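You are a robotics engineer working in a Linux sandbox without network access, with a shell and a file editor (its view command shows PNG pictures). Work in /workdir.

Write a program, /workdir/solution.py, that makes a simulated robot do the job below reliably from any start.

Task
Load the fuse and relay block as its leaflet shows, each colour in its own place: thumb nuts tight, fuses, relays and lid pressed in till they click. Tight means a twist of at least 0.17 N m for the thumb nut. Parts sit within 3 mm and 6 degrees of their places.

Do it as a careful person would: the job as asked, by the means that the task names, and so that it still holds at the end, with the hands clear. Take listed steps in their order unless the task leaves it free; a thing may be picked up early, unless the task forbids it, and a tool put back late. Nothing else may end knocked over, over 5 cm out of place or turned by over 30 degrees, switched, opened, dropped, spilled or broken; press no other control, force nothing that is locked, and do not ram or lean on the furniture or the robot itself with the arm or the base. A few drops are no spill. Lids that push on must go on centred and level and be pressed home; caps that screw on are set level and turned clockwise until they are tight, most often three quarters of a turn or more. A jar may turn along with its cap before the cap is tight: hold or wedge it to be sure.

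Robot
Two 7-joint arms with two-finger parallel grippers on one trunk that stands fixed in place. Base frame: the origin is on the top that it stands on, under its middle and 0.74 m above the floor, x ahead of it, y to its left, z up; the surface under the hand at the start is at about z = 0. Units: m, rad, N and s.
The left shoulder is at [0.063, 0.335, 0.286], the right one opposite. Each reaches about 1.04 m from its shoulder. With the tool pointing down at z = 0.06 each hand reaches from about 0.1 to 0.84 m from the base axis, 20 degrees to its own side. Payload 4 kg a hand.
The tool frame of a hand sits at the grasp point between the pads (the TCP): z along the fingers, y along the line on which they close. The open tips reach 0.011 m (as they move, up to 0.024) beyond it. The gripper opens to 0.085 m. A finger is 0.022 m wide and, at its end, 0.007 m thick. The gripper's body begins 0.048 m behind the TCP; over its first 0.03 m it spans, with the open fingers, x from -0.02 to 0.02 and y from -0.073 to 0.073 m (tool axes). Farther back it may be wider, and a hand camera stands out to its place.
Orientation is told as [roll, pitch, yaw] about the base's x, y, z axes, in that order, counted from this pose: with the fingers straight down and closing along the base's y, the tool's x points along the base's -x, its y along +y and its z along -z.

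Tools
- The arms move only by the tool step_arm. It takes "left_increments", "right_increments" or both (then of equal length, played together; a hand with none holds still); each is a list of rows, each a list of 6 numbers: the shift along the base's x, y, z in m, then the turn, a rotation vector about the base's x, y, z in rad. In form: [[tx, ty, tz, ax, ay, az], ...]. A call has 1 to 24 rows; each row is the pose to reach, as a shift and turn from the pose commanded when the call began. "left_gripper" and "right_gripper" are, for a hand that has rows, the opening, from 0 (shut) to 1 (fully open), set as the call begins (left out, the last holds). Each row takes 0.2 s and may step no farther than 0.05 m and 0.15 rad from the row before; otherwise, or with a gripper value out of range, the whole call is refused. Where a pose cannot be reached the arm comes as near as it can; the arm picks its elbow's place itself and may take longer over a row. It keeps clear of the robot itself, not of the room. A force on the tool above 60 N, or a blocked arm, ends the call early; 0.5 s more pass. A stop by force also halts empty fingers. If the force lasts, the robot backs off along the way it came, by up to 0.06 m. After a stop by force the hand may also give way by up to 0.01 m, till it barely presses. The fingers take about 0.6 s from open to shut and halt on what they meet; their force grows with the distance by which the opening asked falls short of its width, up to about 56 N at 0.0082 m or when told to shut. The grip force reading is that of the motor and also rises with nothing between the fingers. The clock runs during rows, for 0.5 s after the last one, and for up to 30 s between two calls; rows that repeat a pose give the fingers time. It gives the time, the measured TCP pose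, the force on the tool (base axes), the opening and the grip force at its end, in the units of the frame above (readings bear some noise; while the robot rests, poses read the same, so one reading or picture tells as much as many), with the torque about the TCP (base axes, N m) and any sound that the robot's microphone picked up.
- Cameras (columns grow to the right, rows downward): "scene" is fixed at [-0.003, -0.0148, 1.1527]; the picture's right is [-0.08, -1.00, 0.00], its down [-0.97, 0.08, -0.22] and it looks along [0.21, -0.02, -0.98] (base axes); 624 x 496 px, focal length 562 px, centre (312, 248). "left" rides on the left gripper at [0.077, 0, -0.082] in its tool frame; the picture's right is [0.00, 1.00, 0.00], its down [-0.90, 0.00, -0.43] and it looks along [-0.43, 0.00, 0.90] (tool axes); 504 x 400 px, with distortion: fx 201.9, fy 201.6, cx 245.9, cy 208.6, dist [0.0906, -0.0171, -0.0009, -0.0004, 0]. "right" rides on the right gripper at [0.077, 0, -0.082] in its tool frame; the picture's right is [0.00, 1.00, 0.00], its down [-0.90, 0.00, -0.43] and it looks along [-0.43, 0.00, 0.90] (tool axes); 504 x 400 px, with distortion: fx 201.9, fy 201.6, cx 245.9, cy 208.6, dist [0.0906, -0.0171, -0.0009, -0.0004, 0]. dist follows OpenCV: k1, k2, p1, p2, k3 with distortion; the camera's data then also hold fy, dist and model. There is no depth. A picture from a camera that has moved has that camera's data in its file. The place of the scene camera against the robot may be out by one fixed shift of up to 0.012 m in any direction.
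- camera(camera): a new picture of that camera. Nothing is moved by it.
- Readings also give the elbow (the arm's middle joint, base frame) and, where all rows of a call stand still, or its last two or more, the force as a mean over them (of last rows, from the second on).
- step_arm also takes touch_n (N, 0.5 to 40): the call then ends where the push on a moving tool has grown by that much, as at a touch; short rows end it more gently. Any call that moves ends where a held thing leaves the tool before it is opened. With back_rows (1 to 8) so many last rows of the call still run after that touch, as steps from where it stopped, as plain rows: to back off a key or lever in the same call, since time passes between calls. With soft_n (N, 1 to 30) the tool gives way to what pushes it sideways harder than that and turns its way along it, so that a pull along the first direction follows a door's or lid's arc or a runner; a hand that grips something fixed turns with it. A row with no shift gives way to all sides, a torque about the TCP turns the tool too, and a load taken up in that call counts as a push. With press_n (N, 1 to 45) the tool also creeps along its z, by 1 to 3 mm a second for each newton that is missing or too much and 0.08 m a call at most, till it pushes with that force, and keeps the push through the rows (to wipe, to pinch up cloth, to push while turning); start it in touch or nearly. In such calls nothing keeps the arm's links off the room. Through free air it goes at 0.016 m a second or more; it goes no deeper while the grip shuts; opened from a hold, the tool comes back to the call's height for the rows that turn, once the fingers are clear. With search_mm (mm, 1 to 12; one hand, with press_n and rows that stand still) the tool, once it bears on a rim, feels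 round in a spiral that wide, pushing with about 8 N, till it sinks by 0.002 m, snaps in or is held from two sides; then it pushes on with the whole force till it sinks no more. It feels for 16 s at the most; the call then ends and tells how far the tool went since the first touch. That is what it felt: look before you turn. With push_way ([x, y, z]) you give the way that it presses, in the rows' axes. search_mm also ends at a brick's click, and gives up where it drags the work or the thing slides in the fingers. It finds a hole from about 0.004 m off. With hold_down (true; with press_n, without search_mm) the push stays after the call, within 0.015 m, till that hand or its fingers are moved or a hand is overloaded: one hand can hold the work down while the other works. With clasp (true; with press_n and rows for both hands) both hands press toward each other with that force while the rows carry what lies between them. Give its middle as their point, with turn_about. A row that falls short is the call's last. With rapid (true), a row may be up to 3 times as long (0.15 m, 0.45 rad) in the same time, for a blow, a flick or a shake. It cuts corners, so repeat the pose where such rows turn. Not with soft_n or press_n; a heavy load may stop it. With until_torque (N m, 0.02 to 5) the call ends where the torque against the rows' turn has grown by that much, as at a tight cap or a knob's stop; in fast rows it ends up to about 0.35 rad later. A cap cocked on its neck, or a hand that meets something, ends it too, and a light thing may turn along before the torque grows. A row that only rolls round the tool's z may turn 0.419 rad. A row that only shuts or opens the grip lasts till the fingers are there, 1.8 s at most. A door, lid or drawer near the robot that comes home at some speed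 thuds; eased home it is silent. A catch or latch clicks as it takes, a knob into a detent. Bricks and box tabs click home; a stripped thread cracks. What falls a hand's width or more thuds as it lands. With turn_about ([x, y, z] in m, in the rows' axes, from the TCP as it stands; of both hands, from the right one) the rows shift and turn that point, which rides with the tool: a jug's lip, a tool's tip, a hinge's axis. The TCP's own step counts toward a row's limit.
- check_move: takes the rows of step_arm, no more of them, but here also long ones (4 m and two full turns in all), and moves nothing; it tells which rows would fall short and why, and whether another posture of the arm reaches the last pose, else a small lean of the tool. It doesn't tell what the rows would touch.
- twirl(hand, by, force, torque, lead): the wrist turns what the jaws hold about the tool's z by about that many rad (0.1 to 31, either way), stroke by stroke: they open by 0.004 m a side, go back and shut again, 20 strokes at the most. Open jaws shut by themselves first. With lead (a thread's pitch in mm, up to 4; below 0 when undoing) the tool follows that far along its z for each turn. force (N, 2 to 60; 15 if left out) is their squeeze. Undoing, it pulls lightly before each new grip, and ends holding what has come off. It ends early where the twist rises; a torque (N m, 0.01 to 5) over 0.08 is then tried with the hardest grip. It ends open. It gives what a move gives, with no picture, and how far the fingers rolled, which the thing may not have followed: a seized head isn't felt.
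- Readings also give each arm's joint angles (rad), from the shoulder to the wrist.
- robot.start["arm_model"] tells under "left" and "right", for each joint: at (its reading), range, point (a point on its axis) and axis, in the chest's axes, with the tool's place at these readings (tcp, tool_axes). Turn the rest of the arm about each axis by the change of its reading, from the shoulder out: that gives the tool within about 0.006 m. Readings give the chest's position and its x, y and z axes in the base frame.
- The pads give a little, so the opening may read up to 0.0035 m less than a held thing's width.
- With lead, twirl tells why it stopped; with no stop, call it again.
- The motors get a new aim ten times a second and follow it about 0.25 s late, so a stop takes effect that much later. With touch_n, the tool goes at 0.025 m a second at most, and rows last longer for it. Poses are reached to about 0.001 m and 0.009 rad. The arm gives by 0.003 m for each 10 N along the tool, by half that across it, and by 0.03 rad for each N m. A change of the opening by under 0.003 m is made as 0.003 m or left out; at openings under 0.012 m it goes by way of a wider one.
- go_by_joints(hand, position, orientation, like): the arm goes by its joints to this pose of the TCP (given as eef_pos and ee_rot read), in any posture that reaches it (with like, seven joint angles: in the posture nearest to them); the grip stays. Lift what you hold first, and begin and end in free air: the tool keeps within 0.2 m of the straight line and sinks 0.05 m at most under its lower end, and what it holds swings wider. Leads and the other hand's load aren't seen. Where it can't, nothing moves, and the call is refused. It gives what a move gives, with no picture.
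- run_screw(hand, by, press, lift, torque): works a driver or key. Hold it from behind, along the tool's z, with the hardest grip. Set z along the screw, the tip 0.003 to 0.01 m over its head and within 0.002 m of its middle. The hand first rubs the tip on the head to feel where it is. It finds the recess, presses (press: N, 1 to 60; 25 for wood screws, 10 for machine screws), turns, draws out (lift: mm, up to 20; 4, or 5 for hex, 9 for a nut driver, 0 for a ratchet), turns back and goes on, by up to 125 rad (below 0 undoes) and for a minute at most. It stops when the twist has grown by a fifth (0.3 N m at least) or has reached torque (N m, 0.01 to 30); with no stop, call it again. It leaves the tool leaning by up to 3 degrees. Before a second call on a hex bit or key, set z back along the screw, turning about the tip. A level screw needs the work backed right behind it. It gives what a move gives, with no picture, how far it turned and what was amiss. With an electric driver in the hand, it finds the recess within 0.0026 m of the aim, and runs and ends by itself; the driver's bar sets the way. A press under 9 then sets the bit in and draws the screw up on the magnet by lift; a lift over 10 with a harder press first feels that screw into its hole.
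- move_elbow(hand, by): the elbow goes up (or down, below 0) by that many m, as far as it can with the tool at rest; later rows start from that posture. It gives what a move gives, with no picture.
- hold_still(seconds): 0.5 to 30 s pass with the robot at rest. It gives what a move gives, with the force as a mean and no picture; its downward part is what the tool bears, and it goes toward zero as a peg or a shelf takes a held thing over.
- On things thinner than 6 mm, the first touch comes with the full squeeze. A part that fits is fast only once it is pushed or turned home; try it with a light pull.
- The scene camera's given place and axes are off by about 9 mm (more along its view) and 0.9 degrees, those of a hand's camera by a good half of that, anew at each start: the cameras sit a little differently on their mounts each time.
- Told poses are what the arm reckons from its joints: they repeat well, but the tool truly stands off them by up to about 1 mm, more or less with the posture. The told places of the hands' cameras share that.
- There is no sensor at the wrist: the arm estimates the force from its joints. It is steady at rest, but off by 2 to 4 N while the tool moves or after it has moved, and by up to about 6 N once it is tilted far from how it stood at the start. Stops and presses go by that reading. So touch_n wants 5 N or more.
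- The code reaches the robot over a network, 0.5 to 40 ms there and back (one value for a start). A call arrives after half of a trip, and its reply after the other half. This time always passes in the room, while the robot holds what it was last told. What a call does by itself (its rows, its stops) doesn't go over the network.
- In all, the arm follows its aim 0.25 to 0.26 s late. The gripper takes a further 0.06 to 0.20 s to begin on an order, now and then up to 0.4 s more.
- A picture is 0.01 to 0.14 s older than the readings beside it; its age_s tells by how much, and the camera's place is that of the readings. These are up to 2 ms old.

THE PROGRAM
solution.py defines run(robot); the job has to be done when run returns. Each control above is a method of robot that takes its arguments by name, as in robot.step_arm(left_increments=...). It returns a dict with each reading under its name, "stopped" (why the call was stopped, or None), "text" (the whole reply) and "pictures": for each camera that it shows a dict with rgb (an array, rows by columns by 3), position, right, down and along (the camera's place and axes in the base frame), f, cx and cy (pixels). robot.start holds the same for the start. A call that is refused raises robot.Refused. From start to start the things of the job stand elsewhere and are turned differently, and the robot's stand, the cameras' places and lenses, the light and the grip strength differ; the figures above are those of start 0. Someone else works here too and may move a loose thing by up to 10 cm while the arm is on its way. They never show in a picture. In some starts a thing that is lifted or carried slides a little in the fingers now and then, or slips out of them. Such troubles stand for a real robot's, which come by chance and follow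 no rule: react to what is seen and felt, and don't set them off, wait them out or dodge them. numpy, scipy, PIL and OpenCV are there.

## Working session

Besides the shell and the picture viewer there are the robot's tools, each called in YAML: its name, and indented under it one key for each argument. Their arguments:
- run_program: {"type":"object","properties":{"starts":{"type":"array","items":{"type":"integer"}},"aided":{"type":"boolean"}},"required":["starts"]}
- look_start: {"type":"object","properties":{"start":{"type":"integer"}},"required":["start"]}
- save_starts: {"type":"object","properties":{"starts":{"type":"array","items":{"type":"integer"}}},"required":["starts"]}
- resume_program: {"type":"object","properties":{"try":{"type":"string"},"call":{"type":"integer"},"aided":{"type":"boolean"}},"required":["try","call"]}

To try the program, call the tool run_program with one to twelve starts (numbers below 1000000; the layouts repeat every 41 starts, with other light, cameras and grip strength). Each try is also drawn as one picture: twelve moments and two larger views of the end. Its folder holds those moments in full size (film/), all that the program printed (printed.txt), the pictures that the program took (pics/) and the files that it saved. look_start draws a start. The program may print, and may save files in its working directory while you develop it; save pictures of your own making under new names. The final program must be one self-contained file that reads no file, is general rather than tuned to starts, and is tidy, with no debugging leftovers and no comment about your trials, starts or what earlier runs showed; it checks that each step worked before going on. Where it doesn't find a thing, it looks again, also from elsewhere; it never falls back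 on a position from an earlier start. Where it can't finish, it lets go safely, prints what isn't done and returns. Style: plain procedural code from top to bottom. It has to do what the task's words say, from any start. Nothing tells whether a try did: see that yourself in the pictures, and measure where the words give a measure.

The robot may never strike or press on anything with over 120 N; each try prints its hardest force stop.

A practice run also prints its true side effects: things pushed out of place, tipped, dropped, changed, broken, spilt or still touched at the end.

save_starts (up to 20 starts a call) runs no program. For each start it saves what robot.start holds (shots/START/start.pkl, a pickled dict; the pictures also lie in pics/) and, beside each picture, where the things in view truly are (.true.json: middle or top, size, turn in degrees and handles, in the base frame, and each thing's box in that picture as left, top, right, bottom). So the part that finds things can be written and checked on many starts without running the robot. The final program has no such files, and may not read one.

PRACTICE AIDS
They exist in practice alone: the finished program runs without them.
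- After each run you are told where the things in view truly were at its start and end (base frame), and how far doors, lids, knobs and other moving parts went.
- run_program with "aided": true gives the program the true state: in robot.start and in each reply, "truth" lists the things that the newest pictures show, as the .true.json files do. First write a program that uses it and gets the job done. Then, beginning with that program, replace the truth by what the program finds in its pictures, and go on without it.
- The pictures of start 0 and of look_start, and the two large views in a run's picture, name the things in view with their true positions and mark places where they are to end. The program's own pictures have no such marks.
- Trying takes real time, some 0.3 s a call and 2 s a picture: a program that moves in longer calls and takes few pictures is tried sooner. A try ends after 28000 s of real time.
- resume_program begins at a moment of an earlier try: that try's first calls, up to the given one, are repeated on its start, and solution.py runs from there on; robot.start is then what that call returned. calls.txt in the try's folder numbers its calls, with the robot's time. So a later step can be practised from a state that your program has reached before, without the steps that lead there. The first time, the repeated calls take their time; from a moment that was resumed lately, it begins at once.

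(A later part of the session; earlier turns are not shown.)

```bash
cd /workdir; awk '/c291\] ==/{on=1} on{print; if(++n>75) exit}' runs/034_start68/trace.txt | grep -v "looked for\|refit" | cut -c1-170 | sed -n '9,48p'; sed -n '1,30p' runs/034_start70/trace.txt | cut -c1-110 | grep -v "fuse \[\|relay \[" ; awk '/c553\] ==/{on=1} on{print; if(++n>14) exit}' runs/034_start74/trace.txt | cut -c1-200
```

```text
[930 c344]   closer [217.1, -436.4, 4.5] up[1.0, 0.0, 0.0] true-bel [0.9, 1.4, 0.5] tilt 90 yaw 122.0
[930 c344]   take right stage [217.1, -436.4, 4.5] up[1.0, 0.0, 0.0] v-2.7 w29 gap3 tilt15
[938 c349]       step p [221.4, -442.8, 42.3] F [1.3, -0.6, 0.5] w 34.9 | stopped in row 11 (right hand): TOUCH
[939 c350]   !lost red fuse [216.4, -435.9, 4.5] False
[939 c350]   !take failed
[965 c368]   closer [217.5, -436.4, 4.5] up[1.0, 0.0, 0.0] true-bel [0.5, 1.4, 0.5] tilt 90 yaw 122.0
[965 c368]   take right stage [217.5, -436.4, 4.5] up[1.0, 0.0, 0.0] v-3.2 w29 gap3 tilt15
[974 c373]       step p [223.6, -443.6, 41.8] F [0.4, 0.3, 0.9] w 35.1 | stopped in row 11 (right hand): TOUCH
[976 c374]   !lost red fuse [218.2, -436.3, 4.5] False
[976 c374]   !take failed
[1004 c393]   closer [216.8, -437.2, 4.5] up[1.0, 0.0, 0.0] true-bel [1.2, 2.2, 0.5] tilt 90 yaw 122.0
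[1004 c393]   take right stage [216.8, -437.2, 4.5] up[1.0, 0.0, 0.0] v-3.4 w29 gap3 tilt45
[1011 c398]       step p [226.3, -451.5, 41.6] F [-0.7, -0.8, 0.8] w 34.9 | stopped in row 11 (right hand): TOUCH
[1012 c399]   !lost red fuse [215.7, -434.9, 4.5] False
[1012 c399]   !take failed
[1036 c417]   closer [216.5, -436.6, 4.5] up[1.0, 0.0, 0.0] true-bel [1.5, 1.6, 0.5] tilt 90 yaw 122.0
[1036 c417]   take right stage [216.5, -436.6, 4.5] up[1.0, 0.0, 0.0] v-3.6 w29 gap3 tilt15
[1043 c422]       step p [221.9, -444.5, 41.6] F [2.5, -0.4, 0.4] w 35.1 | stopped in row 11 (right hand): TOUCH
[1044 c423]   !lost red fuse [216.0, -436.2, 4.5] False
[1044 c423]   !take failed
[1073 c442]   closer [216.7, -436.5, 4.5] up[1.0, 0.0, 0.0] true-bel [1.3, 1.5, 0.5] tilt 90 yaw 122.0
[1073 c442]   take right stage [216.7, -436.5, 4.5] up[1.0, 0.0, 0.0] v-3.5 w34 gap8 tilt30
[1084 c448]   !lost red fuse [220.4, -433.5, 27.3] True
[1085 c449]   !take failed
[1110 c467]   closer [210.8, -430.2, 4.5] up[1.0, 0.0, 0.0] true-bel [1.2, 1.2, 0.5] tilt 90 yaw 124.0
[1110 c467]   take right stage [210.8, -430.2, 4.5] up[1.0, 0.0, 0.0] v-2.4 w34 gap8 tilt30
[1118 c473]   !lost red fuse [215.7, -427.8, 26.7] True
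[1119 c474]   !take failed
[1147 c493]   closer [206.7, -426.6, 4.5] up[1.0, 0.0, 0.0] true-bel [0.3, 0.6, 0.5] tilt 90 yaw 133.0
[1147 c493]   take right stage [206.7, -426.6, 4.5] up[1.0, 0.0, 0.0] v-0.3 w29 gap8 tilt15
[1168 c507]     set down True [212.9, 118.4, 4.5] [-0.4, -1.6, 0.0]
[1168 c507]   take left direct [212.5, 116.8, 4.5] up[1.0, 0.0, 0.0] v0.2 w29 gap8 tilt60
[1179 c512]     unwind right [-0.03, 0.34, 1.09, 1.53, -0.3, 1.45, 0.33] [-0.81, 0.24, -0.01, 1.44, 0.0, 1.46, -0.0]
[1204 c526]     held: seen [0, 0, 0] 0mrad true-bel [-0.2, 0.4, 0.3] tilt 1 yaw 91.0
[1211 c529]     in [0.6, 0.1, -0.3]
[1219 c535]       step p [318.4, 4.5, 87.8] F [0.4, 1.4, 2.4] w 0.0 | stopped in row 11 (left hand): TOUCH
[1224 c537]     push from 5.6 to 0.4 F [-1.3, 2.1, 23.9] drift [0.2, 0.1] 0.011
[1226 c540] == yellow fuse [-5.0, 17.0]
[1226 c540]   take left stage [118.6, -218.1, 4.5] up[1.0, 0.0, 0.0] v-0.9 w34 gap8 tilt15
[1248 c554]     set down True [212.9, 118.4, 4.5] [-0.8, -1.2, 0.0]
[17 c5]     unwind left [1.7, -0.3, 2.34, 1.52, 0.21, 1.41, -0.17] [-0.81, 0.23, -0.01, 1.45, 0.0, 1.46, -0.0]
[143 c98]     unwind left [-1.58, 0.5, -1.25, 1.47, 0.47, 1.51, -0.46] [-0.84, 0.24, -0.04, 1.44, 0.01, 1.46, 
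[211 c130] ['green', 'blue', 'red', 'yellow', 'red', 'green', 'yellow', 'blue', 'black', 'purple', 'purple', '
[211 c130]    wood rack [296.7, -241.8, 9.0] up[0.0, 0.0, 1.0] None
[211 c130]    wood rack [445.0, -241.0, 9.0] up[0.0, 0.0, 1.0] None
[211 c130]    grey lid [414.1, 387.6, 36.0] up[0.0, 0.0, 1.0] None
[211 c130]    orange main fuse None None
[211 c130]    red thumb nut [88.1, 103.8, 12.5] up[0.0, 0.0, 1.0] None
[211 c130]    red thumb nut [266.4, 195.4, 12.5] up[0.0, 0.0, 1.0] None
[293 c185]   looked for orange main fuse None None None
[367 c237]   looked for orange main fuse None None None
[476 c306]   closer [193.3, 241.7, 7.0] up[0.0, 0.0, 1.0] true-bel [-0.3, 0.3, 0.0] tilt 0 yaw 178.0
[476 c306]   take right direct [193.3, 241.7, 7.0] up[0.0, 0.0, 1.0] v2.5 w19 gap8 tilt0
[478 c309]     refit [0.3, 0.0, 0.0] 0.8deg fill 0.80 true-bel [-0.7, 0.3, 0.0] tilt 0 yaw 178.0
[1291 c553] == black relay [49.0, -39.7]
[1291 c553]   take right direct [594.5, -214.7, 11.0] up[1.0, 0.0, 0.0] v1.9 w28 gap8 tilt45
[1300 c558]     refit [0.1, -0.6, 0.0] 0.5deg fill 0.86 true-bel [0.4, -0.7, 0.0] tilt 90 yaw -42.0
[1316 c566]     held: seen [0, 0, 0] 0mrad true-bel [1.8, -0.8, -2.7] tilt 1 yaw 90.0
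[1320 c568]       step p [353.7, 20.8, 81.6] F [1.9, 0.9, 0.7] w 28.0 | stopped in row 11 (right hand): TOUCH
[1322 c569]       step p [353.2, 21.0, 79.3] F [2.4, 0.3, 0.1] w 28.0 | stopped in row 7 (right hand): TOUCH
[1329 c570]       step p [353.1, 20.4, 78.9] F [2.9, 2.2, -0.4] w 28.0 | the right tool went since the first touch: [-0.0004, -0.0009, -0.0007] the right forearm leant on something, up to 51 N hardest
[1330 c571]       step p [352.8, 20.6, 78.7] F [2.8, 2.1, 0.6] w 28.0 | the right forearm leant on something, up to 10 N hardest press of base, trunk or arm so far: 49 N stopped in row 5 (right hand):
[1330 c571]   !not in [-1.1, -0.5, 3.6]
[1331 c572]   !put aside
[1344 c578]     refit [-2.9, 4.7, 0.0] 0.7deg fill 0.86 true-bel [1.5, -1.8, 0.0] tilt 90 yaw 19.0
[1344 c578]     set down True [454.4, 20.1, 11.0] [-2.9, 4.7, 0.0]
[1344 c578]   take right direct [451.5, 24.8, 11.0] up[1.0, 0.0, 0.0] v1.9 w28 gap8 tilt45
[1352 c582]     refit [-1.1, 3.4, 0.0] 1.3deg fill 0.71 true-bel [2.6, -5.2, 0.0] tilt 90 yaw 19.0
[1365 c589]     held: seen [0, 0, 0] 0mrad true-bel [0.2, -0.5, 4.9] tilt 0 yaw 90.0
```

```bash
cd /workdir; ls; ls src; wc -l src/*
```

```text
__pycache__
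an.sh
build.sh
cols.npy
corr0_right.npy
crop.py
ed.py
hs.py
ins.py
lg.py
lid.sh
m2.py
mont.py
moved.py
mv.py
off.py
pics
res.sh
runs
shots
slips.py
solution.py
src
start0
t1.py
t10.py
t11.py
t12.py
t13.py
t14.py
t15.py
t16.py
t17.py
t18.py
t19.py
t2.py
t20.py
t21.py
t22.py
t23.py
t24.py
t25.py
t26.py
t27.py
t28.py
t29.py
t3.py
t30.py
t31.py
t32.py
t33.py
t34.py
t35.py
t36.py
t37.py
t38.py
t39.py
t4.py
t40.py
t41.py
t42.py
t43.py
t44.py
t5.py
t6.py
t7.py
t8.py
t9.py
v
vis.py
00_head.py
10_geometry.py
20_clearance.py
30_motion.py
40_camera.py
45_block.py
50_shapes.py
55_fit.py
60_leaflet.py
65_grips.py
70_handling.py
80_fitting.py
90_run.py
x_base.py
x_e10.py
x_e11.py
x_e12.py
x_e13.py
x_e2.py
x_e3.py
x_e4.py
x_e5.py
x_e6.py
x_e7.py
x_e8.py
x_e9.py
x_h.py
x_lid.py
x_log.py
x_res.py
x_run.py
   115 src/00_head.py
    81 src/10_geometry.py
   111 src/20_clearance.py
   191 src/30_motion.py
   144 src/40_camera.py
   154 src/45_block.py
    94 src/50_shapes.py
   269 src/55_fit.py
    72 src/60_leaflet.py
   217 src/65_grips.py
   211 src/70_handling.py
   165 src/80_fitting.py
    90 src/90_run.py
    37 src/x_base.py
    16 src/x_e10.py
     6 src/x_e11.py
    17 src/x_e12.py
    13 src/x_e13.py
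    35 src/x_e2.py
    23 src/x_e3.py
    19 src/x_e4.py
    50 src/x_e5.py
    18 src/x_e6.py
    45 src/x_e7.py
    15 src/x_e8.py
    15 src/x_e9.py
    41 src/x_h.py
    20 src/x_lid.py
    84 src/x_log.py
    14 src/x_res.py
     6 src/x_run.py
  2388 total
```

```bash
cd /workdir; cat src/00_head.py src/10_geometry.py src/20_clearance.py src/30_motion.py
```

```text
"""Loads the fuse and relay block as its leaflet shows.

Both hand cameras are calibrated on the block, the top is surveyed and the leaflet is read.
Then main fuse, thumb nuts, fuses, relays and lid are fitted in the leaflet's order.
A pose is a pair (position, rotation matrix) in the base frame; units are m, rad and N.
"""
import functools
import itertools

import cv2
import numpy as np
from scipy.linalg import block_diag
from scipy.optimize import least_squares, linear_sum_assignment
from scipy.spatial.transform import Rotation

HANDS = ("left", "right")
OTHER = {"left": "right", "right": "left"}
X, Y, Z = np.eye(3)

# The robot.
TOOL_DOWN = np.diag([-1.0, 1.0, -1.0])
UPPER_ARM, FOREARM, WRIST_TO_TCP = 0.421, 0.314, 0.309
FULL_OPENING = 0.085
CAMERA_IN_TOOL = np.array([0.077, 0.0, -0.082])
CAMERA_AXES = np.array([[0, -0.903, -0.43], [1, 0, 0], [0, -0.43, 0.903]])
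POST = [(np.array([-0.017, 0, 0.095]), np.eye(3), np.array([0.095, 0.03, 0.018])),
        (np.zeros(3), np.eye(3), np.array([0.036, 0.036, 0.3]))]

# The block, in its own frame: origin on the top under its middle, x toward the studs.
DECK_Z, POCKET_RIM_Z, POCKET_FLOOR_Z, PLINTH_Z = 0.0445, 0.0428, 0.037, 0.052
DECK_HALF = (0.077, 0.117)
FUSE_POCKETS = [(x, y) for x in (-0.005, -0.051) for y in (0.101, 0.073, 0.045, 0.017)]
RELAY_POCKETS = [(x, y) for x in (0.049, 0.0, -0.049) for y in (-0.0397, -0.0897)]
POCKETS = ([(x, y, 0.015, 0.0049) for x, y in FUSE_POCKETS]
           + [(x, y, 0.0115, 0.0145) for x, y in RELAY_POCKETS])
STUDS = [(0.0524, 0.077), (0.0524, 0.026)]

FUSE_COLOURS, RELAY_COLOURS = ["red", "yellow", "green", "blue"], ["black", "purple", "teal"]

# The leaflet's stand.
LEAFLET_WIDTH, LEAFLET_LENGTH, LEAFLET_SLOPE = 0.42, 0.305, np.radians(60)

# Things in their own frames, upright and centred, in mm: layers of one colour (None: the thing's own),
# each made of prisms (middle, half size, number of sides).
SHAPES = {
    "fuse": [(None, [((0, 0, 6.2), (4.5, 14.5, 10.8), 4)]),
             ("steel", [((0, y, -10.8), (0.5, 4, 6.2), 4) for y in (-8, 8)])],
    "relay": [(None, [((0, 0, 6), (11, 14, 13), 4)]),
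              ("brass", [((x, y, -13), (0.5, 3.2, 6), 4) for x in (-5.5, 5.5) for y in (-8, 8)])],
    "thumb nut": [(None, [((0, 0, 7), (12.5, 12.5, 5.5), 12)]), ("brass", [((0, 0, -5.5), (8, 8, 7), 8)])],
    "main fuse": [(None, [((0, 0, 0), (14.5, 9.5, 7), 4)]),
                  ("copper", [((x, 0, -6), (9.7, 8.5, 1), 4) for x in (-24.2, 24.2)])],
    "lid": [(None, [((0, 0, -10), (121, 81, 26), 4)]), ("dark", [((0, 0, 26), (7, 35, 10), 4)])],
    "handle": [(None, [((0, 0, 0), (7, 35, 10), 4)])],
    "rack": [(None, [((0, 0, 0), (55, 90, 9), 4)])],
    "leaflet": [(None, [((0, 0, 0), (152, 210, 2), 4)])],
}
PLUGS, PIN_LENGTH = ("fuse", "relay"), 0.012
HANDLE_Z, PROPPED_LID_Z = 0.026, 0.041

QUARTER = np.array([[0, -1.0, 0], [1, 0, 0], [0, 0, 1]])
ON_ITS_FACE = np.array([[0, 0, -1.0], [0, 1, 0], [1, 0, 0]])
ON_ITS_EDGE = np.array([[1, 0, 0], [0, 0, -1.0], [0, 1, 0]])
UPRIGHT, UPSIDE_DOWN = np.eye(3), np.diag([1.0, -1, -1])
ROLLING = Rotation.from_euler("x", 108, degrees=True).as_matrix()

# The ways in which each kind of thing can lie, the usual one first.
SIDES = {"fuse": np.array([ON_ITS_FACE, ON_ITS_EDGE, UPSIDE_DOWN]),
         "relay": np.array([ON_ITS_FACE, ON_ITS_EDGE, UPSIDE_DOWN, UPRIGHT]),
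         "thumb nut": np.array([UPRIGHT, UPSIDE_DOWN, ROLLING.T, ON_ITS_EDGE]),
         "main fuse": np.array([UPRIGHT, UPSIDE_DOWN, ON_ITS_EDGE]),
         "lid": np.array([UPRIGHT]), "rack": np.array([UPRIGHT])}

# The tilts, in degrees, from which a thing that is let go falls upright.
RIGHTS_ITSELF = {"thumb nut": [15], "main fuse": [30, 60, 75]}

# The faces by which each kind can be held, in mm: a frame whose y is the closing line, the faces' middle
# in the thing's frame, and their half size in that frame.
ROUND = [Rotation.from_euler("z", angle, degrees=True).as_matrix() for angle in range(0, 180, 30)]
GRIP_FACES = {
    "fuse": [(UPRIGHT, (0, 0, 6.2), (4.5, 14.5, 10.8)), (QUARTER, (0, 0, 6.2), (14.5, 4.5, 10.8)),
             (ON_ITS_EDGE, (0, 0, 0), (3, 17, 12))],
    "relay": [(UPRIGHT, (0, 0, 6), (11, 14, 13)), (QUARTER, (0, 0, 6), (14, 11, 13)), (ON_ITS_EDGE, (0, 0, 0), (6, 19, 9))],
    "thumb nut": [(way, (0, 0, 7), (6, 12.3, 5.5)) for way in ROUND] + [(ON_ITS_EDGE, (0, 0, 0), (6, 12.5, 6))],
    "main fuse": [(UPRIGHT, (0, 0, 0), (12, 9.5, 7)), (ON_ITS_EDGE, (0, 0, 0), (12, 7, 9.5))],
    "lid": [(QUARTER, (0, 0, 26), (12, 7, 10))],
}
GRIP_DEPTH = {"thumb nut": -0.001, "main fuse": -0.004, "lid": 0.019}

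# Per kind, the heights of its middle: where the fingers let go of it in the block, and when it is home.
LET_GO_Z = {"fuse": 0.046, "relay": 0.051, "thumb nut": 0.0735, "main fuse": 0.059, "lid": 0.0735}
ENTRY = {"fuse": 0.0155, "relay": 0.0125, "thumb nut": 0.002, "main fuse": 0.0105, "lid": 0.007}
HOME_Z = {"fuse": 0.042, "relay": 0.046, "thumb nut": 0.0665, "main fuse": 0.059, "lid": 0.0723}

# Colours: hue and its spread in degrees, and the saturation that counts as full.
HUES = {"red": (2, 9, 0.6), "orange": (22, 5, 0.7), "wood": (33, 7, 0.3), "yellow": (50, 8, 0.7),
        "green": (129, 16, 0.48), "teal": (180, 16, 0.55), "blue": (222, 16, 0.55), "purple": (271, 18, 0.35)}

HOVER = 0.04
POOR_GRIP = -3.5
NUT_TORQUE, NUT_PITCH_MM = 0.25, 1.25
SEARCH_HEIGHTS = {"rack": (0.018,), "lid": (0.05,)}

RANDOM = np.random.default_rng(1)

now = {}        # the newest readings
shoulder = {}   # per hand, where its shoulder is
mount = {}      # per hand, how its camera sits off its told place: shift and turn
white = {}      # per camera, the gains that make the block's deck neutral
block = {}      # per hand, the block's pose as that hand finds it
fixtures = {}   # by name, the boxes of things that are in the way
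parts = []      # the job's things
undone = []     # the steps that are still to do
setbacks = []   # hands and tool poses that have failed for the thing being fitted
held = {}       # per hand, the part in it, its pose in the tool frame and the width held
# ---------------------------------------------------------------- geometry

def turn(vector):
    return Rotation.from_rotvec(vector).as_matrix()


def turn_of(matrix):
    return Rotation.from_matrix(matrix).as_rotvec()


def length(vector):
    return np.linalg.norm(vector, axis=-1)


def unit(vector):
    return vector / np.maximum(length(vector), 1e-12)[..., None]


def wrap(angle):
    return (angle + np.pi) % (2 * np.pi) - np.pi


def about_z(angle):
    return turn(np.multiply.outer(angle, Z))


def chain(a, b):
    """The pose b, given in the frame a. Either may be an array of poses."""
    return a[0] + np.einsum("...ij,...j->...i", a[1], b[0]), a[1] @ b[1]


def invert(pose):
    back = np.swapaxes(pose[1], -1, -2)
    return -np.einsum("...ij,...j->...i", back, pose[0]), back


def place(pose, points):
    return pose[0][..., None, :] + points @ np.swapaxes(pose[1], -1, -2)


def shifted(pose, shift):
    return pose[0] + shift, pose[1]


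def pick_out(poses, index):
    return poses[0][index], poses[1][index]


def gap_between(a, b):
    return length(a[0] - b[0]), length(turn_of(a[1] @ np.swapaxes(b[1], -1, -2)))


def corners(half):
    return np.array(list(itertools.product((-1, 1), repeat=3))) * half


def box(pose, middle, half):
    return pose[0] + pose[1] @ np.array(middle, float), pose[1], np.array(half, float)


def box_distance(points, a_box):
    beyond = np.abs((points - a_box[0]) @ a_box[1]) - a_box[2]
    return length(np.maximum(beyond, 0)) + np.minimum(beyond.max(-1), 0)


def rod_distance(points, rod):
    start, end, radius = rod
    along = np.clip((points - start) @ (end - start) / ((end - start) @ (end - start)), 0, 1)
    return length(points - start - along[..., None] * (end - start)) - radius


def crosses(start, end, a_box):
    """Whether the lines from start to end pass through the box."""
    a, b = (start - a_box[0]) @ a_box[1], (end - a_box[0]) @ a_box[1]
    way = np.where(b == a, 1e-12, b - a)
    enter, leave = (-np.sign(way) * a_box[2] - a) / way, (np.sign(way) * a_box[2] - a) / way
    return np.maximum(enter.max(-1), 0) < np.minimum(leave.min(-1), 1)


def combinations(*lists):
    return [grid.ravel() for grid in np.meshgrid(*lists)]
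# ---------------------------------------------------------------- reach and clearance

def tool_pose(hand):
    rotation = Rotation.from_euler("xyz", now[hand + "_ee_rot"]).as_matrix() @ TOOL_DOWN
    return np.array(now[hand + "_eef_pos"], float), rotation


def opening(hand):
    return now[hand + "_gripper_width"]


def tip_reach(width):
    """How far the fingertips stand beyond the TCP: they swing forward as they shut."""
    return np.sqrt(0.0575 ** 2 - (width / 2 - 0.0057) ** 2) - 0.033


@functools.cache
def hand_balls(width):
    """The hand as balls (x, y, z, radius) in the tool frame; the radii hold a margin."""
    tip, balls = tip_reach(width), []
    for side in (-1, 1):
        for back in np.linspace(0, 0.036, 7):
            for out in (0, 0.0075 + back / 7):
                balls += [(x, side * (width / 2 + out), tip - back, 0)
                          for x in np.linspace(-0.011, 0.011, 4)]
        joints = np.array([(width / 2 + 0.007, tip - 0.046), (width / 2 + 0.024, tip - 0.053),
                           (0.054 + width / 7, -0.075), (0.035, -0.085)])
        for start, end, count in zip(joints, joints[1:], (2, 4, 2)):
            for y, z in np.linspace(start, end, count, endpoint=False):
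                balls += [(x, side * y, z, 0.010) for x in (-0.0115, 0.0115)]
    balls += [(0, y, -0.071, 0.024) for y in (-0.02, 0, 0.02)]
    balls += [(0, 0, z, 0.045) for z in np.arange(-0.115, -0.28, -0.03)]
    balls += [(-0.046, y, z, 0.017) for y in (-0.009, 0.009) for z in (-0.094, -0.113)]
    balls += [(0.081, 0, -0.098, 0.025), (0.055, 0, -0.118, 0.015), (0, 0, -WRIST_TO_TCP, 0.07)]
    balls += [(0.056, y, -0.158, 0.028) for y in (-0.026, 0, 0.026)]
    return np.array(balls)


def robot_rods(hand):
    """What of the robot a hand has to keep off: the arms' feet, the post and, if the hand is named, the other arm."""
    rods = [(shoulder[h] * [1, 1, 0], shoulder[h] * [1, 1, 0.5], 0.053) for h in HANDS]
    rods += [(shoulder[h] * [1, 1, 0.6], shoulder[h], 0.068) for h in HANDS]
    rods += [(-0.05 * Z, 0.025 * Z, 0.052), (0.1 * Z, np.array([-0.15, 0, 0.72]), 0.03)]
    if hand:
        tcp, rotation = tool_pose(OTHER[hand])
        elbow, wrist = np.array(now[OTHER[hand] + "_elbow"]), tcp - WRIST_TO_TCP * rotation[:, 2]
        rods += [(shoulder[OTHER[hand]], elbow, 0.08), (elbow, wrist, 0.08), (wrist, tcp, 0.11)]
    return rods


def clearance(hand, poses, balls, boxes, floor=0.0):
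    """For each tool pose, the least distance of the balls from top, boxes and robot, good up to 0.03 m."""
    points = place(poses, balls[..., :3])
    radii = np.broadcast_to(balls[..., 3], points.shape[:2])
    least = points[..., 2] - floor - radii
    low, high = points.min(0) - radii[:1].T - 0.031, points.max(0) + radii[:1].T + 0.031
    for shape, distance in [(a_box, box_distance) for a_box in boxes + POST] + [(rod, rod_distance) for rod in robot_rods(hand)]:
        ends = place(shape, corners(shape[2])) if distance is box_distance else np.add.outer(
            [-shape[2], shape[2]], np.array(shape[:2])).reshape(4, 3)
        near = ((ends.max(0) > low) & (ends.min(0) < high)).all(1)
        if near.any():
            least[:, near] = np.minimum(least[:, near], distance(points[:, near], shape) - radii[:, near])
    return least.min(-1)


def obstacles(without=None):
    return ([a_box for group in fixtures.values() for a_box in group]
            + [a_box for part in parts if part["pose"] and part is not without for a_box in part_boxes(part)])


def arm_terms(hand, poses):
    """Tool poses as the arm has them: the wrist's bearing, distance and height from the
    arm's foot, the tool's lean (two numbers) and its twist, 0 with the camera outward."""
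    wrist = poses[0] - WRIST_TO_TCP * poses[1][..., 2] - shoulder[hand] * [1, 1, 0]
    bearing = np.arctan2(wrist[..., 1], wrist[..., 0])
    rotation = about_z(-bearing) @ poses[1]
    axis = np.cross(-Z, rotation[..., 2])
    lean = unit(axis) * np.arctan2(length(axis), -rotation[..., 2, 2])[..., None]
    upright = turn(-lean) @ rotation
    twist = np.arctan2(upright[..., 1, 0], upright[..., 0, 0])
    return np.stack([bearing, length(wrist[..., :2]), wrist[..., 2], lean[..., 0], lean[..., 1], twist], -1)


def poses_of_terms(hand, terms):
    lean = turn(np.concatenate([terms[..., 3:5], 0 * terms[..., :1]], -1))
    rotation = about_z(terms[..., 0]) @ lean @ about_z(terms[..., 5] + np.pi) @ TOOL_DOWN
    wrist = np.stack([terms[..., 1] * np.cos(terms[..., 0]), terms[..., 1] * np.sin(terms[..., 0]),
                      terms[..., 2]], -1) + shoulder[hand] * [1, 1, 0]
    return wrist + WRIST_TO_TCP * rotation[..., 2], rotation


def strain(hand, poses):
    """How awkward each pose is for the arm: 0 is easy, and infinite is out of reach."""
    terms = arm_terms(hand, poses)
    bearing, out, rise = terms[..., 0], terms[..., 1], terms[..., 2] - shoulder[hand][2]
    span = np.hypot(out, rise)
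    inner = np.arccos(np.clip((FOREARM ** 2 + span ** 2 - UPPER_ARM ** 2) / (2 * FOREARM * span), -1, 1))
    slope = np.arctan2(rise, out) - inner
    forearm = np.stack([np.cos(slope) * np.cos(bearing), np.cos(slope) * np.sin(bearing), np.sin(slope)], -1)
    bend = np.arccos(np.clip((forearm * poses[1][..., 2]).sum(-1), -1, 1))
    upper = np.arctan2(out - FOREARM * np.cos(slope), rise - FOREARM * np.sin(slope))
    cost = (np.maximum(0.29 - out, 0) * 20 + np.maximum(span - 0.66, 0) * 15 + np.maximum(bend - 1.65, 0) * 3
            + np.maximum(0.25 - bend, 0) * 2 + np.maximum(np.abs(terms[..., 5]) - 2.5, 0)
            + np.maximum(np.abs(bearing) - 1.3, 0) * 2 + np.maximum(0.2 - upper, 0) * 2)
    for name, (position, rotation) in setbacks:
        alike = (length(poses[0] - position) < 0.02) & ((poses[1] * rotation).sum((-1, -2)) > 2.9)
        cost = cost + 1.2 * (name == hand) * alike
    inward = bearing * (-1 if hand == "left" else 1)
    behind_post = (inward > 1.45) & (out * np.sin(inward) > 0.17)
    return np.where((out > 0.254) & (span < 0.718) & (bend < 1.97) & (np.abs(bearing) < 2.2) & ~behind_post,
                    cost, np.inf)
# ---------------------------------------------------------------- motion

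def note(reply):
    sound = reply["text"].partition("heard:")[2].partition("\n")[0]
    now.update(reply, snapped=now.get("snapped") or "snap" in sound or "click" in sound)
    return reply


def rows_for(start, poses):
    """Poses as rows: shifts and turns from the start, the turns running on past half a circle."""
    turns, last = turn_of(poses[1] @ start[1].T), np.zeros(3)
    for k, vector in enumerate(turns):
        turns[k] = last = min((vector + n * 2 * np.pi * unit(vector) for n in (-1, 0, 1)),
                              key=lambda option: length(option - last))
    return np.hstack([poses[0] - start[0], turns])


def straight(start, end, count=None):
    shift, angle = gap_between(start, end)
    count = count or int(max(shift / 0.008, angle / 0.03)) + 1
    share = np.arange(1, count + 1)[:, None] / count
    return start[0] + share * (end[0] - start[0]), turn(share * turn_of(end[1] @ start[1].T)) @ start[1]


def joined(*paths):
    return np.concatenate([path[0] for path in paths]), np.concatenate([path[1] for path in paths])


def step(robot, hand, rows, width=None, **options):
    options[hand + "_increments"] = np.asarray(rows, float).tolist()
    if width is not None:
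        options[hand + "_gripper"] = float(np.clip(width / FULL_OPENING, 0, 1))
    return note(robot.step_arm(**options))


def follow(robot, hand, path, width=None, pace=0.045, **options):
    """Plays a finely divided path in as few rows as the pace allows. Tells why it stopped, if it did."""
    while len(path[0]):
        fine = rows_for(tool_pose(hand), path)
        rows, last, k = [], np.zeros(6), 0
        while k < len(fine) and len(rows) < 24 and length(last[3:]) < 2.6:
            excess = np.maximum(length(fine[k:, :3] - last[:3]) / pace, length(fine[k:, 3:] - last[3:]) / 0.145)
            if excess[0] > 1:
                last = last + (fine[k] - last) / (excess[0] + 0.01)
            else:
                k += int(np.argmax(excess > 1)) or len(excess)
                last = fine[k - 1]
            rows.append(last)
        reply = step(robot, hand, rows, width, **options)
        if reply["stopped"]:
            return reply["stopped"]
        path = pick_out(path, slice(k, None))
    return None


def go_straight(robot, hand, pose, width=None, pace=0.045, **options):
    start = tool_pose(hand)
    shift, angle = gap_between(start, pose)
    count = int(max(shift / pace, angle / 0.145) * 1.02) + 1
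    return follow(robot, hand, straight(start, pose, count), width, pace, **options)


def set_fingers(robot, hand, width, rows=1):
    return step(robot, hand, np.zeros((rows, 6)), width)


def carried_balls(hand, width):
    balls = hand_balls(width)
    if hand in held:
        outline = place(held[hand]["pose"], part_outline(held[hand]["part"]["kind"]))
        balls = np.vstack([balls, np.pad(outline, ((0, 0), (0, 1)))])
    return balls


def detours():
    """Ways round things, the plainest first: the margin to keep, a height, a bulge outward, and sidesteps at both ends."""
    plain = sorted(itertools.product((0, 0.09, 0.11, 0.13, 0.16, 0.19, 0.25, 0.33, 0.4), (0, -0.03, 0.08, -0.08, 0.18)),
                   key=lambda option: option[0] + 2 * abs(option[1]))
    for height, bulge in plain:
        yield 0.022, height, bulge, np.zeros((2, 3))
    for margin in np.geomspace(0.022, 0.006, 120):
        yield margin, *plain[RANDOM.integers(len(plain))], RANDOM.normal(0, 0.035, (2, 3)) * [1, 1, 0]


def routes(hand, goal, width):
    """Yields clear paths to the goal, each with its pace: up, round the arm's own foot, and down."""
    start, balls, boxes = tool_pose(hand), carried_balls(hand, width), obstacles()
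    joints = now[hand + "_joint angles"]
    wound = (joints[4] + joints[6]) * (-1 if hand == "left" else 1)
    both = np.array([start[0], goal[0]]), np.array([start[1], goal[1]])
    ends, easy = clearance(hand, both, balls, boxes), np.isfinite(strain(hand, both)).all()
    first, last = arm_terms(hand, both)
    twist = wound + wrap(first[5] - wound)
    twists = [t for t in last[5] + np.array([-2 * np.pi, 0, 2 * np.pi]) if abs(t) < 4.0]

    def clear_paths(end_twist):
        for margin, height, bulge, sidesteps in detours():
            up, over = (shifted(pose, side + max(height - pose[0][2], 0) * Z) for pose, side in zip((start, goal), sidesteps))
            a, b = arm_terms(hand, up), arm_terms(hand, over)
            a[5], b[5] = twist + wrap(a[5] - twist), end_twist + wrap(b[5] - end_twist)
            share = np.linspace(0, 1, int(np.abs((b - a) * [40, 80, 80, 30, 30, 25]).max() + 200 * abs(bulge)) + 2)[1:]
            terms = a + share[:, None] * (b - a)
            terms[:, 1] = np.maximum(terms[:, 1] + bulge * np.sin(np.pi * share), min(a[1], b[1], 0.26))
            path = joined(straight(start, up), poses_of_terms(hand, terms), straight(over, goal))
            if easy and margin > 0.012 and not np.isfinite(strain(hand, path)).all():
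                continue
            reach = np.abs(path[0] - start[0]).sum(1), np.abs(path[0] - goal[0]).sum(1)
            wanted = np.minimum(margin, np.minimum(ends[0] + 0.1 * reach[0], ends[1] + 0.1 * reach[1]) - 0.002)
            if (clearance(hand, path, balls, boxes) > wanted).all():
                yield path, 2 * margin

    ways = [clear_paths(t) for t in sorted(twists, key=lambda t: abs(t - twist) + 6 * max(abs(t) - 2.9, 0))]
    for way in ways * 3:
        yield from itertools.islice(way, 1)


def arm_can_follow(robot, hand, path):
    rows = rows_for(tool_pose(hand), path)
    keep = np.unique(np.linspace(len(rows) - 1, 0, 24, endpoint=False).round().astype(int))
    try:
        reply = robot.check_move(**{hand + "_increments": rows[keep].tolist()})
    except robot.Refused:
        return False
    return not any("fall short" in name for name in reply)


def find_route(robot, hand, goal, width, then=None):
    """A route to the goal that the arm can follow, and go on from to the pose 'then'."""
    for path, pace in routes(hand, goal, width):
        if arm_can_follow(robot, hand, joined(path, straight(goal, then)) if then else path):
            return path, pace
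    return None


def rest_pose(hand):
    return poses_of_terms(hand, np.array([0.8 if hand == "left" else -0.8, 0.41, 0.64, 0, 0, 0]))


def unwind(robot, hand):
    """Lifts the hand, and sets the arm straight by its joints: elbow up, camera outward."""
    terms = arm_terms(hand, tool_pose(hand))
    terms[:5] = np.clip(terms[0], -1.2, 1.2), 0.41, 0.66, 0, 0
    for path, pace in routes(hand, poses_of_terms(hand, terms), opening(hand)):
        follow(robot, hand, path, pace=pace)
        break
    if tool_pose(hand)[0][2] < 0.2:
        go_straight(robot, hand, shifted(tool_pose(hand), 0.15 * Z))
    terms[5] = 0
    position, rotation = poses_of_terms(hand, terms)
    like = [terms[0] * (-1 if hand == "left" else 1), 0.25, 0, 1.4, 0, 1.5, 0]
    try:
        note(robot.go_by_joints(hand=hand, position=position.tolist(), like=like,
                                orientation=Rotation.from_matrix(rotation @ TOOL_DOWN).as_euler("xyz").tolist()))
    except robot.Refused:
        note(robot.move_elbow(hand=hand, by=0.3))


def contorted(hand):
    joints = np.abs(now[hand + "_joint angles"])
    return joints[2] > 0.9 or joints[4] > 1.3


def travel(robot, hand, goal, width=None, then=None):
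    """Takes the hand to the goal through free air. Tells whether it got there."""
    wide = opening(hand) if width is None else max(width, opening(hand))
    route = find_route(robot, hand, goal, wide, then)
    if route is None and contorted(hand):
        unwind(robot, hand)
        route = find_route(robot, hand, goal, wide, then)
    if route and not follow(robot, hand, route[0], width, route[1]):
        shift, angle = gap_between(tool_pose(hand), goal)
        if shift > 0.003 or angle > 0.03:
            go_straight(robot, hand, goal)
            shift, angle = gap_between(tool_pose(hand), goal)
        if shift < 0.004 and angle < 0.04:
            return True
    setbacks.append((hand, then or goal))
    return False


def reach_out(robot, hand, goal, width=None, then=None):
    """Travels with one hand, once the other is out of the way."""
    park(robot, OTHER[hand])
    return travel(robot, hand, goal, width, then)


def park(robot, hand):
    if gap_between(tool_pose(hand), rest_pose(hand))[0] > 0.01:
        if not travel(robot, hand, rest_pose(hand)) or contorted(hand):
            unwind(robot, hand)
            travel(robot, hand, rest_pose(hand))
```

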